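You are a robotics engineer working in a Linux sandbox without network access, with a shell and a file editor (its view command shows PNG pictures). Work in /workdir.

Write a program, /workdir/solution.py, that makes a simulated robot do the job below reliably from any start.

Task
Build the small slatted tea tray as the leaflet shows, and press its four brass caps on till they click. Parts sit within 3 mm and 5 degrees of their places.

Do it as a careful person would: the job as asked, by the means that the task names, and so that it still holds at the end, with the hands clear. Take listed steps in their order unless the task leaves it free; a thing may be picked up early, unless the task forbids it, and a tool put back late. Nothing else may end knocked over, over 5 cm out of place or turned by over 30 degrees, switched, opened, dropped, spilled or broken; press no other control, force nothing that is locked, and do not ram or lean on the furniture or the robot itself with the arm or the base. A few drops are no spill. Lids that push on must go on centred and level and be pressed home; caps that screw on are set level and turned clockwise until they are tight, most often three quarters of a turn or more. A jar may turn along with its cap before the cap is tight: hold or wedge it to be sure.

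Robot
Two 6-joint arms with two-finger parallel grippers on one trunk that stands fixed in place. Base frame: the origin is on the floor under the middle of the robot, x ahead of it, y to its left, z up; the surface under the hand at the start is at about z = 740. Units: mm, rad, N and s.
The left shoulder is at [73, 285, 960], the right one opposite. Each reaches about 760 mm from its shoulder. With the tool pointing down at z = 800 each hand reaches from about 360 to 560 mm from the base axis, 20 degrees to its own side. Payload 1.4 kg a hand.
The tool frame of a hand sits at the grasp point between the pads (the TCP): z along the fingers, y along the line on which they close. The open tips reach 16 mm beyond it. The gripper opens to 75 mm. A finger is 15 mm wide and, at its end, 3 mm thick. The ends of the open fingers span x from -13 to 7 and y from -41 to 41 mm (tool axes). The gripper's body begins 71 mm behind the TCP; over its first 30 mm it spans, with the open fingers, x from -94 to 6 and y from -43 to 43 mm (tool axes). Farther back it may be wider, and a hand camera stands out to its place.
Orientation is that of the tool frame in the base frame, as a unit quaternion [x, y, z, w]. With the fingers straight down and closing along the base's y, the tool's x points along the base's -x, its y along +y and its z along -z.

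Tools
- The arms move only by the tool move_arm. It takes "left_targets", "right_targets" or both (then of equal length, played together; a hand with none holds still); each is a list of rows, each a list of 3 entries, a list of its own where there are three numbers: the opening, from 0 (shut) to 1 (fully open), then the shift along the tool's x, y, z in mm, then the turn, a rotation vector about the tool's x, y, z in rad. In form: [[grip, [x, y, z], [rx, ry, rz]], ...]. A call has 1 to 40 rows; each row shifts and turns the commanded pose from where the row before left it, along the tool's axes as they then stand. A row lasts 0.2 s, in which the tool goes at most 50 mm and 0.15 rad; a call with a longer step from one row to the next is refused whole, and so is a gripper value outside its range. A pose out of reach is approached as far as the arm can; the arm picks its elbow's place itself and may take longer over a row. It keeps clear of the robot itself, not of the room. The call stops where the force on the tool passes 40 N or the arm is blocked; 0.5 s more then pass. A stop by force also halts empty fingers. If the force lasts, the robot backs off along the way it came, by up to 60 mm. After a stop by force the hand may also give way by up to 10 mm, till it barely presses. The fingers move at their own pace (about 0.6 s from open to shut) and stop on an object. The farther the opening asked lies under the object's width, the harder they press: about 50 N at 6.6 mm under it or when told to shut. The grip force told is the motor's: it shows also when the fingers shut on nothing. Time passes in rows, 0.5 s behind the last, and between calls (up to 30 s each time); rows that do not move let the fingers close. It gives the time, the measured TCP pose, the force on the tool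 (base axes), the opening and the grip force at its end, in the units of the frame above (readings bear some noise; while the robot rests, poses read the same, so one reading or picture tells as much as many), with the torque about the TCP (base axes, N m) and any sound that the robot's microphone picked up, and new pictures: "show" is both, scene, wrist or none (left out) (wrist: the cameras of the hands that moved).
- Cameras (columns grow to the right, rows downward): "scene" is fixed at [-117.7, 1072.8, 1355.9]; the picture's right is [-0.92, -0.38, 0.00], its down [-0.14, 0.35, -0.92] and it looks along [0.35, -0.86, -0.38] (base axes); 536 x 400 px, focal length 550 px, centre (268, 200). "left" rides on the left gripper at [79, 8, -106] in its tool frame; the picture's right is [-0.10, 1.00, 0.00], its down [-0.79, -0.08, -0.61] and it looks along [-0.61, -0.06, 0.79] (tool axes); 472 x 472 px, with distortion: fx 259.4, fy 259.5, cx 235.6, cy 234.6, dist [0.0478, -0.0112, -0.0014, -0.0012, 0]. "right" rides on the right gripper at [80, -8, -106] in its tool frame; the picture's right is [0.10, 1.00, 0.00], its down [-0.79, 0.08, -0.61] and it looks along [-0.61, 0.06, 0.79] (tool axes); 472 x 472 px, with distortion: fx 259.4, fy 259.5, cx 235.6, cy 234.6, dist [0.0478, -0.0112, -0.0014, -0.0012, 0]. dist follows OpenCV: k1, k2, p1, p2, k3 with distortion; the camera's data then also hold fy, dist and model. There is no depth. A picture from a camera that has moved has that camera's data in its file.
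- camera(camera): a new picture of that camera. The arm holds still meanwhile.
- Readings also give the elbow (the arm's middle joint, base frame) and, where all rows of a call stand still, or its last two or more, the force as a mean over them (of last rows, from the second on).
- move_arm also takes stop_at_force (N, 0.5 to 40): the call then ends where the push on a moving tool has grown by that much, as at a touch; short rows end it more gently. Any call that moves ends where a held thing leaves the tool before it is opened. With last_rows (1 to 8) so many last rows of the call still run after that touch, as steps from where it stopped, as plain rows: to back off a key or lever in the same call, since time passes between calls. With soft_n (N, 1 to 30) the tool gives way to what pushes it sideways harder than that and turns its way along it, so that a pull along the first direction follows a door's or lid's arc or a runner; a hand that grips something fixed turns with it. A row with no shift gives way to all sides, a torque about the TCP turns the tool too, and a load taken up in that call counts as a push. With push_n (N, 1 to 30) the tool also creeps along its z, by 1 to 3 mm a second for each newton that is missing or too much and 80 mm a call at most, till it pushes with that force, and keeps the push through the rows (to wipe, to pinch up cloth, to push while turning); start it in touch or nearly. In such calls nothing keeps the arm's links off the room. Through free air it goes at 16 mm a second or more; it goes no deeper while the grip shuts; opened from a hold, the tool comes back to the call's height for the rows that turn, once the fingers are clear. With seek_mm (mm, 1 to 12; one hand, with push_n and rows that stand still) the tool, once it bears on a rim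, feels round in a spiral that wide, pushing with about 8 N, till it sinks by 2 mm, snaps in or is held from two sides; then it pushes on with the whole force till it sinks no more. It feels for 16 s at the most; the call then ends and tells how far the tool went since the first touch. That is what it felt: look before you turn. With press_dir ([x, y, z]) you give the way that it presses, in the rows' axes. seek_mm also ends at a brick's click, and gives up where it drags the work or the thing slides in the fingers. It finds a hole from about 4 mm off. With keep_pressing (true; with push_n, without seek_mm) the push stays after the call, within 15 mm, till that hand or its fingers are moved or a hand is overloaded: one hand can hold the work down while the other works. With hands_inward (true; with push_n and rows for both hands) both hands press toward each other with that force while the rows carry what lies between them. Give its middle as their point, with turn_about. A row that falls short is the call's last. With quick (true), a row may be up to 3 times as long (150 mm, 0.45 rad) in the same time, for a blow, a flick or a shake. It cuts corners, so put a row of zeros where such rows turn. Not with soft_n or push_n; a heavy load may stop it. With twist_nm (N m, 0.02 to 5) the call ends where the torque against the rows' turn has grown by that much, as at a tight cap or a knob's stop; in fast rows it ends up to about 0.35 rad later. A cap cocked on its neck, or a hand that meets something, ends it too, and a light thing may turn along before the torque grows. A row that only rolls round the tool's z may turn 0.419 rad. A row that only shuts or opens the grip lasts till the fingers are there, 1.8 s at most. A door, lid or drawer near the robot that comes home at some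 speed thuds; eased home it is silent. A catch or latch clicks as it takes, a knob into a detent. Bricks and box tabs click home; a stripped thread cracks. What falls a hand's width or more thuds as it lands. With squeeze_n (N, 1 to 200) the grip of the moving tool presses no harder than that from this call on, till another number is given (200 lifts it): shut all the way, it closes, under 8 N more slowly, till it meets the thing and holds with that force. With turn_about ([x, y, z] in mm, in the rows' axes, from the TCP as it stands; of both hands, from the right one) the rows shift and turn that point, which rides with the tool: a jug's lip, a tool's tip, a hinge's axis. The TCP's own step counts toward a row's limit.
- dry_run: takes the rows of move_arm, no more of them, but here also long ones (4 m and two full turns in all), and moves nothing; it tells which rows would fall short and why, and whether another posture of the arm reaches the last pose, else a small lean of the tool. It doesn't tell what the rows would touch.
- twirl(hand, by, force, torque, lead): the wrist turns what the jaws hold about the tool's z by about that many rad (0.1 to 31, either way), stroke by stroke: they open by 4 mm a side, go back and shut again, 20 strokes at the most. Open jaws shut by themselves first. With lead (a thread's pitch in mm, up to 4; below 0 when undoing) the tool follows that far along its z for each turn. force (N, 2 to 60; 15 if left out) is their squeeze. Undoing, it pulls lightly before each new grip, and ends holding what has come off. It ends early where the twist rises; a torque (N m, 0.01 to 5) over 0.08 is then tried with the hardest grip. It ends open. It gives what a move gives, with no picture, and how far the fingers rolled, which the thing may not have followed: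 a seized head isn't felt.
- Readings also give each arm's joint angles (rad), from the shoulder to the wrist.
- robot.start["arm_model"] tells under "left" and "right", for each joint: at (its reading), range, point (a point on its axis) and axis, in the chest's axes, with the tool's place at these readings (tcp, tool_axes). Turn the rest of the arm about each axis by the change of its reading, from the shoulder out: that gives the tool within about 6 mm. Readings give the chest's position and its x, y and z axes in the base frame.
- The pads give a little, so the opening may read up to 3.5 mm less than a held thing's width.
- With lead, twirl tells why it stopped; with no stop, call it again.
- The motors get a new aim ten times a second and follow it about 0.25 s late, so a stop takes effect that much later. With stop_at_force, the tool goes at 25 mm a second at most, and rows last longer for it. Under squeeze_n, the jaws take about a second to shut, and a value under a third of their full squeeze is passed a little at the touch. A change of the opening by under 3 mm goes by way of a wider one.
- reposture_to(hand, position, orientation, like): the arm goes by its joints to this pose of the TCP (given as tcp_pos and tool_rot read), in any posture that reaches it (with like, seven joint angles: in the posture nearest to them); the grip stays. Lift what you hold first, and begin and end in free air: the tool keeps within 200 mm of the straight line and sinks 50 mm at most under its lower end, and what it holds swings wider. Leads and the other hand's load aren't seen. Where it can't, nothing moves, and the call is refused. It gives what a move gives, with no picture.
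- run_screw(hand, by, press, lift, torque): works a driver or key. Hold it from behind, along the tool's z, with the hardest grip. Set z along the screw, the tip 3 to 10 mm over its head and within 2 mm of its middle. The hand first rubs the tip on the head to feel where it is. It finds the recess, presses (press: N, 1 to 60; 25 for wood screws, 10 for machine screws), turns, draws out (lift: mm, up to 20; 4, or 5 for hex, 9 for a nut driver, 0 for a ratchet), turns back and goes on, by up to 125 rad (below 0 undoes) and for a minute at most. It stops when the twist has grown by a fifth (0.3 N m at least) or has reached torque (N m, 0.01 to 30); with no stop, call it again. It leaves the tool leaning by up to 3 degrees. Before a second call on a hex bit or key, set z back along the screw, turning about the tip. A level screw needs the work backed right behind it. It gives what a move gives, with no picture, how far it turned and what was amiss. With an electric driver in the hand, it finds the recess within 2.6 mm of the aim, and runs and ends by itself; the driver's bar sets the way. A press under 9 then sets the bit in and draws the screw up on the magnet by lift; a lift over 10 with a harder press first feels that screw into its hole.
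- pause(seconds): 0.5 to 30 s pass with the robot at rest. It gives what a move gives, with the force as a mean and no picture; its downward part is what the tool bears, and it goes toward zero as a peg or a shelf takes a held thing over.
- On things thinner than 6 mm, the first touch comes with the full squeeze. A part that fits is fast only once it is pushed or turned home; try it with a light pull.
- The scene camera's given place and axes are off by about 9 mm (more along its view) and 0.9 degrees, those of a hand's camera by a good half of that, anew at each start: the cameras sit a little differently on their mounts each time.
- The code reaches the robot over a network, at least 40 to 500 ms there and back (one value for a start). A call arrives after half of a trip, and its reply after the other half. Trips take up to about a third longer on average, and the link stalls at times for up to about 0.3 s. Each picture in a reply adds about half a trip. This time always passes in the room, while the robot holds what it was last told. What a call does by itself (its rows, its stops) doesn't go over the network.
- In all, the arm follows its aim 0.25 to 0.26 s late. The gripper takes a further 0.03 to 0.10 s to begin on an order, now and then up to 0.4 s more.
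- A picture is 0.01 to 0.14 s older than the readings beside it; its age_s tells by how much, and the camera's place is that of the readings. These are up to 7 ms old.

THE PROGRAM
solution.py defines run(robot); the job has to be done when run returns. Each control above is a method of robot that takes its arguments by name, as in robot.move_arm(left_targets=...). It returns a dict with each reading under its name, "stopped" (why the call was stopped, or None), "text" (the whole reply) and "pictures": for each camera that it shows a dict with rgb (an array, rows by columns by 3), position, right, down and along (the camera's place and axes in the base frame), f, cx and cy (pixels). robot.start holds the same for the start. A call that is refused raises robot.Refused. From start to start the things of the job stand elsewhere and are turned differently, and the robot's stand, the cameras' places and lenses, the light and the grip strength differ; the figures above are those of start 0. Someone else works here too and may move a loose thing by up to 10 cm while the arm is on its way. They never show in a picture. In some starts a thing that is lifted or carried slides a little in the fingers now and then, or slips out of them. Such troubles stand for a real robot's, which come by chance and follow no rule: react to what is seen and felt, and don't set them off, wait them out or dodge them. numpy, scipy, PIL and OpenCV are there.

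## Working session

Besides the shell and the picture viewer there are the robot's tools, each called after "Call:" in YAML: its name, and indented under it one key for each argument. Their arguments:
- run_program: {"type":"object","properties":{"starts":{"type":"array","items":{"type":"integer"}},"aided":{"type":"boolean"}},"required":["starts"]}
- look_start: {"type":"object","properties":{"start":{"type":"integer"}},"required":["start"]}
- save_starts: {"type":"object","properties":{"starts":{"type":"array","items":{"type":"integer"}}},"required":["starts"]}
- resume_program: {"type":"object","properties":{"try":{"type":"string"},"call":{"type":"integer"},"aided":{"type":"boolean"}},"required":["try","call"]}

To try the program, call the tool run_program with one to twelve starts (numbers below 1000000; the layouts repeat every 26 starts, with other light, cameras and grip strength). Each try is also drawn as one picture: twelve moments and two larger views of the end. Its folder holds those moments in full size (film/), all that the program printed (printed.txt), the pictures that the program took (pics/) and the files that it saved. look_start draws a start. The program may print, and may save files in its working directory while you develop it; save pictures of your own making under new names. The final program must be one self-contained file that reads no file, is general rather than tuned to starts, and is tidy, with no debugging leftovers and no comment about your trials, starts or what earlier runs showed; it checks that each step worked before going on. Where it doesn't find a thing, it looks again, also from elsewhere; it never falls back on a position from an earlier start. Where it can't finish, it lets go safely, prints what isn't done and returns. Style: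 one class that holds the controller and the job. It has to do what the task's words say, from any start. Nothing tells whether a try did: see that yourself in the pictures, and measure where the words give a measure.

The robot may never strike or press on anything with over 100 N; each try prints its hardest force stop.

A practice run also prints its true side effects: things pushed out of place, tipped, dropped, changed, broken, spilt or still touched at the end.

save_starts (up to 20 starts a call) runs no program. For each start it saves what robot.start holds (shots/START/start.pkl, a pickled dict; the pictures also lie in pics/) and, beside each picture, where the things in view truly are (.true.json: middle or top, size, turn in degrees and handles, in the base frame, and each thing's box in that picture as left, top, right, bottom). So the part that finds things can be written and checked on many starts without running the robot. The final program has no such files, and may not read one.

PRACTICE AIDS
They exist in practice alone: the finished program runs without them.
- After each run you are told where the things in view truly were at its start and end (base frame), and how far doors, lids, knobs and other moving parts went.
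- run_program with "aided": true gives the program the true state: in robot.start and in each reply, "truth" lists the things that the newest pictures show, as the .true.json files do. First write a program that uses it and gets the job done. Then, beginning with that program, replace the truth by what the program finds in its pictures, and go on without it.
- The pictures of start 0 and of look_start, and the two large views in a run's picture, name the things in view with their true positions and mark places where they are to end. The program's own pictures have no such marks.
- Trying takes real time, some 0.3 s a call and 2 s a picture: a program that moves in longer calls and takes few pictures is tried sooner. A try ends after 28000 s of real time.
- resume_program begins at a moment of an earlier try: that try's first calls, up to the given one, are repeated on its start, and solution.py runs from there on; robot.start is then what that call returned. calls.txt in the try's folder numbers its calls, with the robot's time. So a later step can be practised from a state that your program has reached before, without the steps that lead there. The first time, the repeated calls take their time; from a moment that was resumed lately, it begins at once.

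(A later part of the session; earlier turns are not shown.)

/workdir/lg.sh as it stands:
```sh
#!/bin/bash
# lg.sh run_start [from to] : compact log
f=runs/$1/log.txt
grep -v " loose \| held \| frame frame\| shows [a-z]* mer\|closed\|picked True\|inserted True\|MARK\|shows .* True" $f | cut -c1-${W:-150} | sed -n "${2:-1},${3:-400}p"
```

View /workdir/runs/028_start3/film.png

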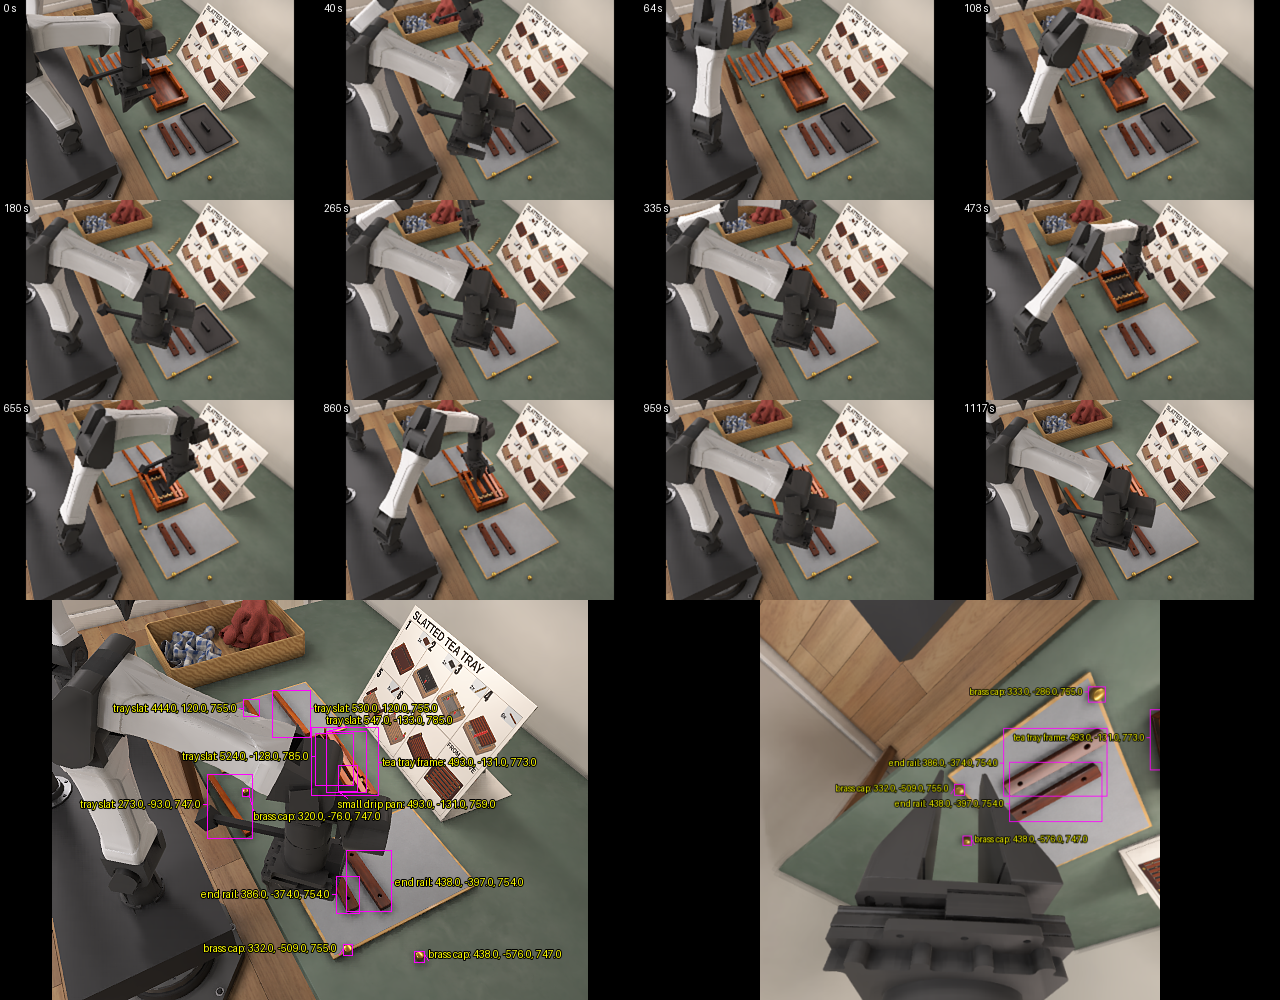

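```bash
cd /workdir && W=175 ./lg.sh 028_start12 | cut -c1-175 | head -100
```

```text
[50 150s] STOCK pan[519, -430, 747]:0.89 slat[256, 172, 747]:1.07 slat[299, 172, 747]:1.07 slat[431, 174, 748]:1.06 slat[206, 251, 748]:1.03 slat[387, 174, 748]:1.00 rail[209,
[50 150s] frame [371.3 -81.3 740.2] 160.3
[50 150s] GRASP pan right cost 0.0 direct True at [ 519.  -429.5  746.7] tool [ 0.9 -0.  22.7] lean -6.0 side 0.0
[61 193s] INSERT pan [0.  0.  7.5] q [0.59, 0.57, 1.76, 0.68, -0.09, -0.92]
[69 214s]   enter pan #0 shift [-0.7  1.1] depth 14.3 F [ 0. -0.  1.]
[70 216s]   release at [-1.1  2.6  1.2] [-0.2  0.1 -0.3]
[77 245s] IDENTIFY bearer [516.2 122.2 748.1] 78.0 | err [0.1 2.2 0.1]
[77 245s] GRASP bearer left cost 0.0 direct True at [516.2 122.2 748.1] tool [ 0.   0.  19.3] lean 0.0 side 0.0
[85 261s] INSERT bearer [60.  0. 23.] q [-1.03, 1.0, 1.06, 1.15, 0.04, -0.91]
[93 286s]   enter bearer #0 shift [0.9 1.4] depth -4.4 F [-3.  2.  4.]
[99 302s]   enter bearer #1 shift [ 0.3 -0.1] depth 1.4 F [-4.  3.  3.]
[105 318s]   enter bearer #2 shift [1.  1.4] depth -4.9 F [-3.  4.  6.]
[110 332s]   enter bearer #3 shift [1.7 1.5] depth -5.2 F [-2.  3.  5.]
[115 346s]   enter bearer #4 shift [ 0.1 -0.3] depth 0.8 F [-4.  4.  4.]
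[120 360s]   enter bearer #5 shift [0.7 2. ] depth -5.0 F [-1. -1.  6.]
[127 378s]   enter bearer #6 shift [-0.2 -1. ] depth 1.5 F [-3. -1.  4.]
[134 396s]   enter bearer #7 shift [1.3 1.9] depth -5.0 F [-2.  1.  5.]
[135 397s] PRINT Setback: the bearer does not go in
[135 397s]    at insert:1776 < fetch:1875 < fill_seats:1896 < build:1910
[136 398s] PUT DOWN bearer
[142 411s] LOOK ROUND
[161 478s] STOCK slat[300, 173, 747]:1.07 slat[257, 173, 747]:1.07 slat[431, 174, 748]:1.05 slat[210, 250, 745]:1.04 rail[209, -504, 745]:1.03 slat[387, 174, 749]:0.98 bearer[
[161 478s] frame [370.8 -84.8 737.3] 160.0
[166 516s] IDENTIFY bearer [562.9 235.4 747.7] 3.0 | err [-0.4  3.2  1.7]
[166 516s] GRASP bearer left cost 0.6 direct True at [562.9 235.4 747.7] tool [-22.9   0.   20. ] lean -12.0 side 0.0
[174 532s] INSERT bearer [60.  0. 23.] q [-0.89, 0.73, 1.53, 0.76, -0.25, -1.03]
[182 557s]   enter bearer #0 shift [ 1.6 -2.1] depth 11.8 F [1. 1. 2.]
[183 558s]   release at [ 3.1 -1.6  0.7] [ 0.2 -0.3 -0. ]
[189 577s] IDENTIFY bearer [349.6 318.6 741.1] 3.0 | err [-1.4  3.4  1.1]
[189 577s] GRASP bearer left cost 1.7 direct True at [349.6 318.6 741.1] tool [ 2.8  0.  18.4] lean 18.0 side 0.0
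[197 594s] INSERT bearer [-60.   0.  23.] q [-0.66, 1.13, 0.87, 1.07, -0.29, 1.87]
[203 613s]   enter bearer #0 shift [-0.3 -0.8] depth 2.6 F [-6.  4. -0.]
[208 627s]   enter bearer #1 shift [ 0.3 -1. ] depth 10.6 F [-5.  2. -1.]
[209 629s]   release at [0.2 0.4 1.2] [-104.1  108.4  -98.9]
[211 632s] GRASP slat left cost 0.0 direct True at [431.1 174.  748. ] tool [25.9 -0.  21.7] lean -6.0 side 0.0
[219 649s] INSERT slat [  0.  -52.5  32. ] q [-0.78, 0.88, 1.22, 0.97, 0.05, 0.41]
[226 666s]   enter slat #0 shift [1.5 1.5] depth 14.8 F [0. 0. 4.]
[227 666s]   release at [ 1.3  2.2 -0.1] [ 0.1  0.  -0.6]
[229 669s] GRASP slat right cost 0.1 direct True at [256.7 172.7 746.6] tool [-25.9   0.   21.7] lean -6.0 side 0.0
[239 694s] INSERT slat [ 0.  52.5 32. ] q [0.56, 0.4, 2.03, 0.6, -0.11, -0.89]
[247 714s]   enter slat #0 shift [0.5 0.4] depth 10.6 F [-3. -3.  4.]
[248 715s]   release at [-0.7 -0.3  3.3] [ -2.9  11.7 179.3]
[250 718s]   shows slat [ 0.  52.5 32. ] False
[251 721s]   v114 med frame mer 0.86 sup 0.79 col 0.91 n 167 moved [ 0.1 -0.7  0.2] [-0.1 -0.2  0.2] sd [0.1 0.1 0.1] | err [2.2 0.5 0.7] 
[251 721s]   shows slat [ 0.  52.5 32. ] False
[252 726s]   v115 med frame mer 0.96 sup 0.95 col 0.94 n 116 moved [2.7 0.3 0.6] [-0.1 -0.2  0.2] sd [0.2 0.1 0.1] | err [-0.5  1.1  1.4] 
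[252 726s]   shows slat [ 0.  52.5 32. ] False
[253 731s]   v116 med frame mer 0.94 sup 0.91 col 0.87 n 300 moved [-0.8 -0.4 -0.3] [-0.2 -0.  -0.1] sd [0.  0.1 0.1] | err [0.3 1.2 1.1] 
[253 731s]   shows slat [ 0.  52.5 32. ] False
[254 735s]   v117 med frame mer 0.96 sup 0.95 col 0.97 n 184 moved [ 2.3  1.6 -0.8] [-0.1 -0.3  0.2] sd [0.1 0.1 0.1] | err [-2.3  0.5  0.3] 
[254 735s]   shows slat [ 0.  52.5 32. ] False
[254 735s] PRINT Setback: the slat is not seen in its seat
[254 735s]    at release:1833 < insert:1773 < fetch:1875 < fill_seats:1896 < build:1910
[255 737s] LOOK ROUND
[274 804s] STOCK slat[386, 173, 745]:1.07 slat[299, 173, 746]:1.07 slat[210, 250, 745]:1.04 rail[209, -504, 745]:1.03 rail[395, -323, 742]:0.92 slat[347, 169, 737]:0.91 cap[37
[274 804s] frame [370.8 -84.7 737.6] 160.1
[274 804s] GRASP slat right cost 0.2 direct True at [299.4 172.9 746.3] tool [-26.9   0.   22. ] lean -12.0 side 0.0
[286 840s] INSERT slat [ 0.  52.5 32. ] q [0.59, 0.36, 2.1, 0.51, -0.19, -0.91]
[294 860s]   enter slat #0 shift [-1.2 -7.3] depth -1.6 F [-4. -6. 16.]
[299 871s]   enter slat #1 shift [2.6 3.5] depth -3.7 F [-4. -6. 15.]
[306 886s]   enter slat #2 shift [4.5 2. ] depth -3.6 F [-1. -0. 18.]
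[311 896s]   enter slat #3 shift [ -1.5 -10.1] depth -0.7 F [ 2. -3. 16.]
[318 911s]   enter slat #4 shift [-1.5 -8.5] depth -0.4 F [-3. -5. 14.]
[324 924s]   enter slat #5 shift [2.7 2.9] depth -3.0 F [-4. -4. 15.]
[331 938s]   enter slat #6 shift [1.1 0.5] depth -1.7 F [-1. -1. 14.]
[338 953s]   enter slat #7 shift [-1.1 -9.9] depth -1.5 F [-1. -4. 14.]
[339 954s] PRINT Setback: the slat does not go in
[339 954s]    at insert:1776 < fetch:1875 < fill_seats:1896 < build:1910
[340 955s] PUT DOWN slat
[347 970s] LOOK ROUND
[366 1035s] STOCK slat[386, 174, 745]:1.07 slat[210, 250, 745]:1.03 rail[209, -504, 745]:1.03 slat[563, -437, 740]:1.00 rail[394, -323, 742]:0.92 slat[347, 169, 736]:0.91 cap[
[366 1035s] frame [370.4 -84.9 738. ] 160.2
[366 1035s] GRASP slat right cost 0.8 direct True at [ 563.  -437.3  739.7] tool [24.1  1.3 20.5] lean 6.0 side 8.0
[377 1068s] INSERT slat [ 0.  52.5 32. ] q [0.48, 0.52, 1.9, 0.74, 0.04, -0.81]
[383 1082s]   enter slat #0 shift [-0.4 -0.4] depth 3.7 F [ 1.  1. 11.]
[390 1097s]   enter slat #1 shift [-2.8  2.1] depth 0.3 F [-2. -2. 14.]
[395 1108s]   enter slat #2 shift [-2.5  0.3] depth -0.0 F [-4. -3. 12.]
[401 1120s]   enter slat #3 shift [ 0.9 -2.3] depth 0.2 F [-4. -2. 11.]
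[406 1131s]   enter slat #4 shift [-1.5 -0.9] depth 0.5 F [ 1.  0. 13.]
[412 1144s]   enter slat #5 shift [-1.4  2.2] depth 0.1 F [-3. -1. 12.]
[417 1155s]   enter slat #6 shift [-1.6  0.4] depth 0.1 F [-4. -4. 12.]
[422 1166s]   enter slat #7 shift [ 1.6 -1.3] depth -0.2 F [ 0. -1. 11.]
[423 1167s] PRINT Setback: the slat does not go in
[423 1167s]    at insert:1776 < fetch:1875 < fill_seats:1896 < build:1910
[424 1168s] PUT DOWN slat
[430 1180s] LOOK ROUND
[449 1246s] STOCK slat[209, 250, 744]:1.04 rail[209, -504, 745]:1.01 slat[388, 174, 747]:0.99 slat[562, -438, 740]:0.99 rail[394, -323, 742]:0.92 cap[377, -418, 746]:0.91 slat
[449 1246s] frame [370.1 -84.3 737.5] 160.2
[449 1246s] GRASP slat left cost 0.6 direct True at [387.6 173.7 747.5] tool [26.9 -0.  22. ] lean -12.0 side 0.0
[458 1270s] INSERT slat [ 0.  52.5 32. ] q [-0.98, 1.06, 0.88, 1.06, 0.12, 0.61]
[466 1289s]   enter slat #0 shift [-3.7 11.6] depth -2.2 F [ 1. -3.  4.]
[473 1304s]   enter slat #1 shift [-4.2 10.6] depth -1.9 F [-1.  2.  5.]
[480 1319s]   enter slat #2 shift [-6.3 10.2] depth -1.0 F [ 1. -5.  9.]
[487 1334s]   enter slat #3 shift [-1.9 10.8] depth 0.4 F [-2. -1.  8.]
[493 1347s]   enter slat #4 shift [-1.9 11.7] depth -0.1 F [-3.  4.  5.]
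[500 1362s]   enter slat #5 shift [-4.3 11.1] depth -2.5 F [-1.  2.  5.]
[507 1377s]   enter slat #6 shift [-6.6 10. ] depth -0.8 F [-1. -3.  8.]
[514 1392s]   enter slat #7 shift [-3.8 11.2] depth -0.6 F [ 2. -4.  9.]
[515 1393s] PRINT Setback: the slat does not go in
[515 1393s]    at insert:1776 < fetch:1875 < fill_seats:1896 < build:1910
```

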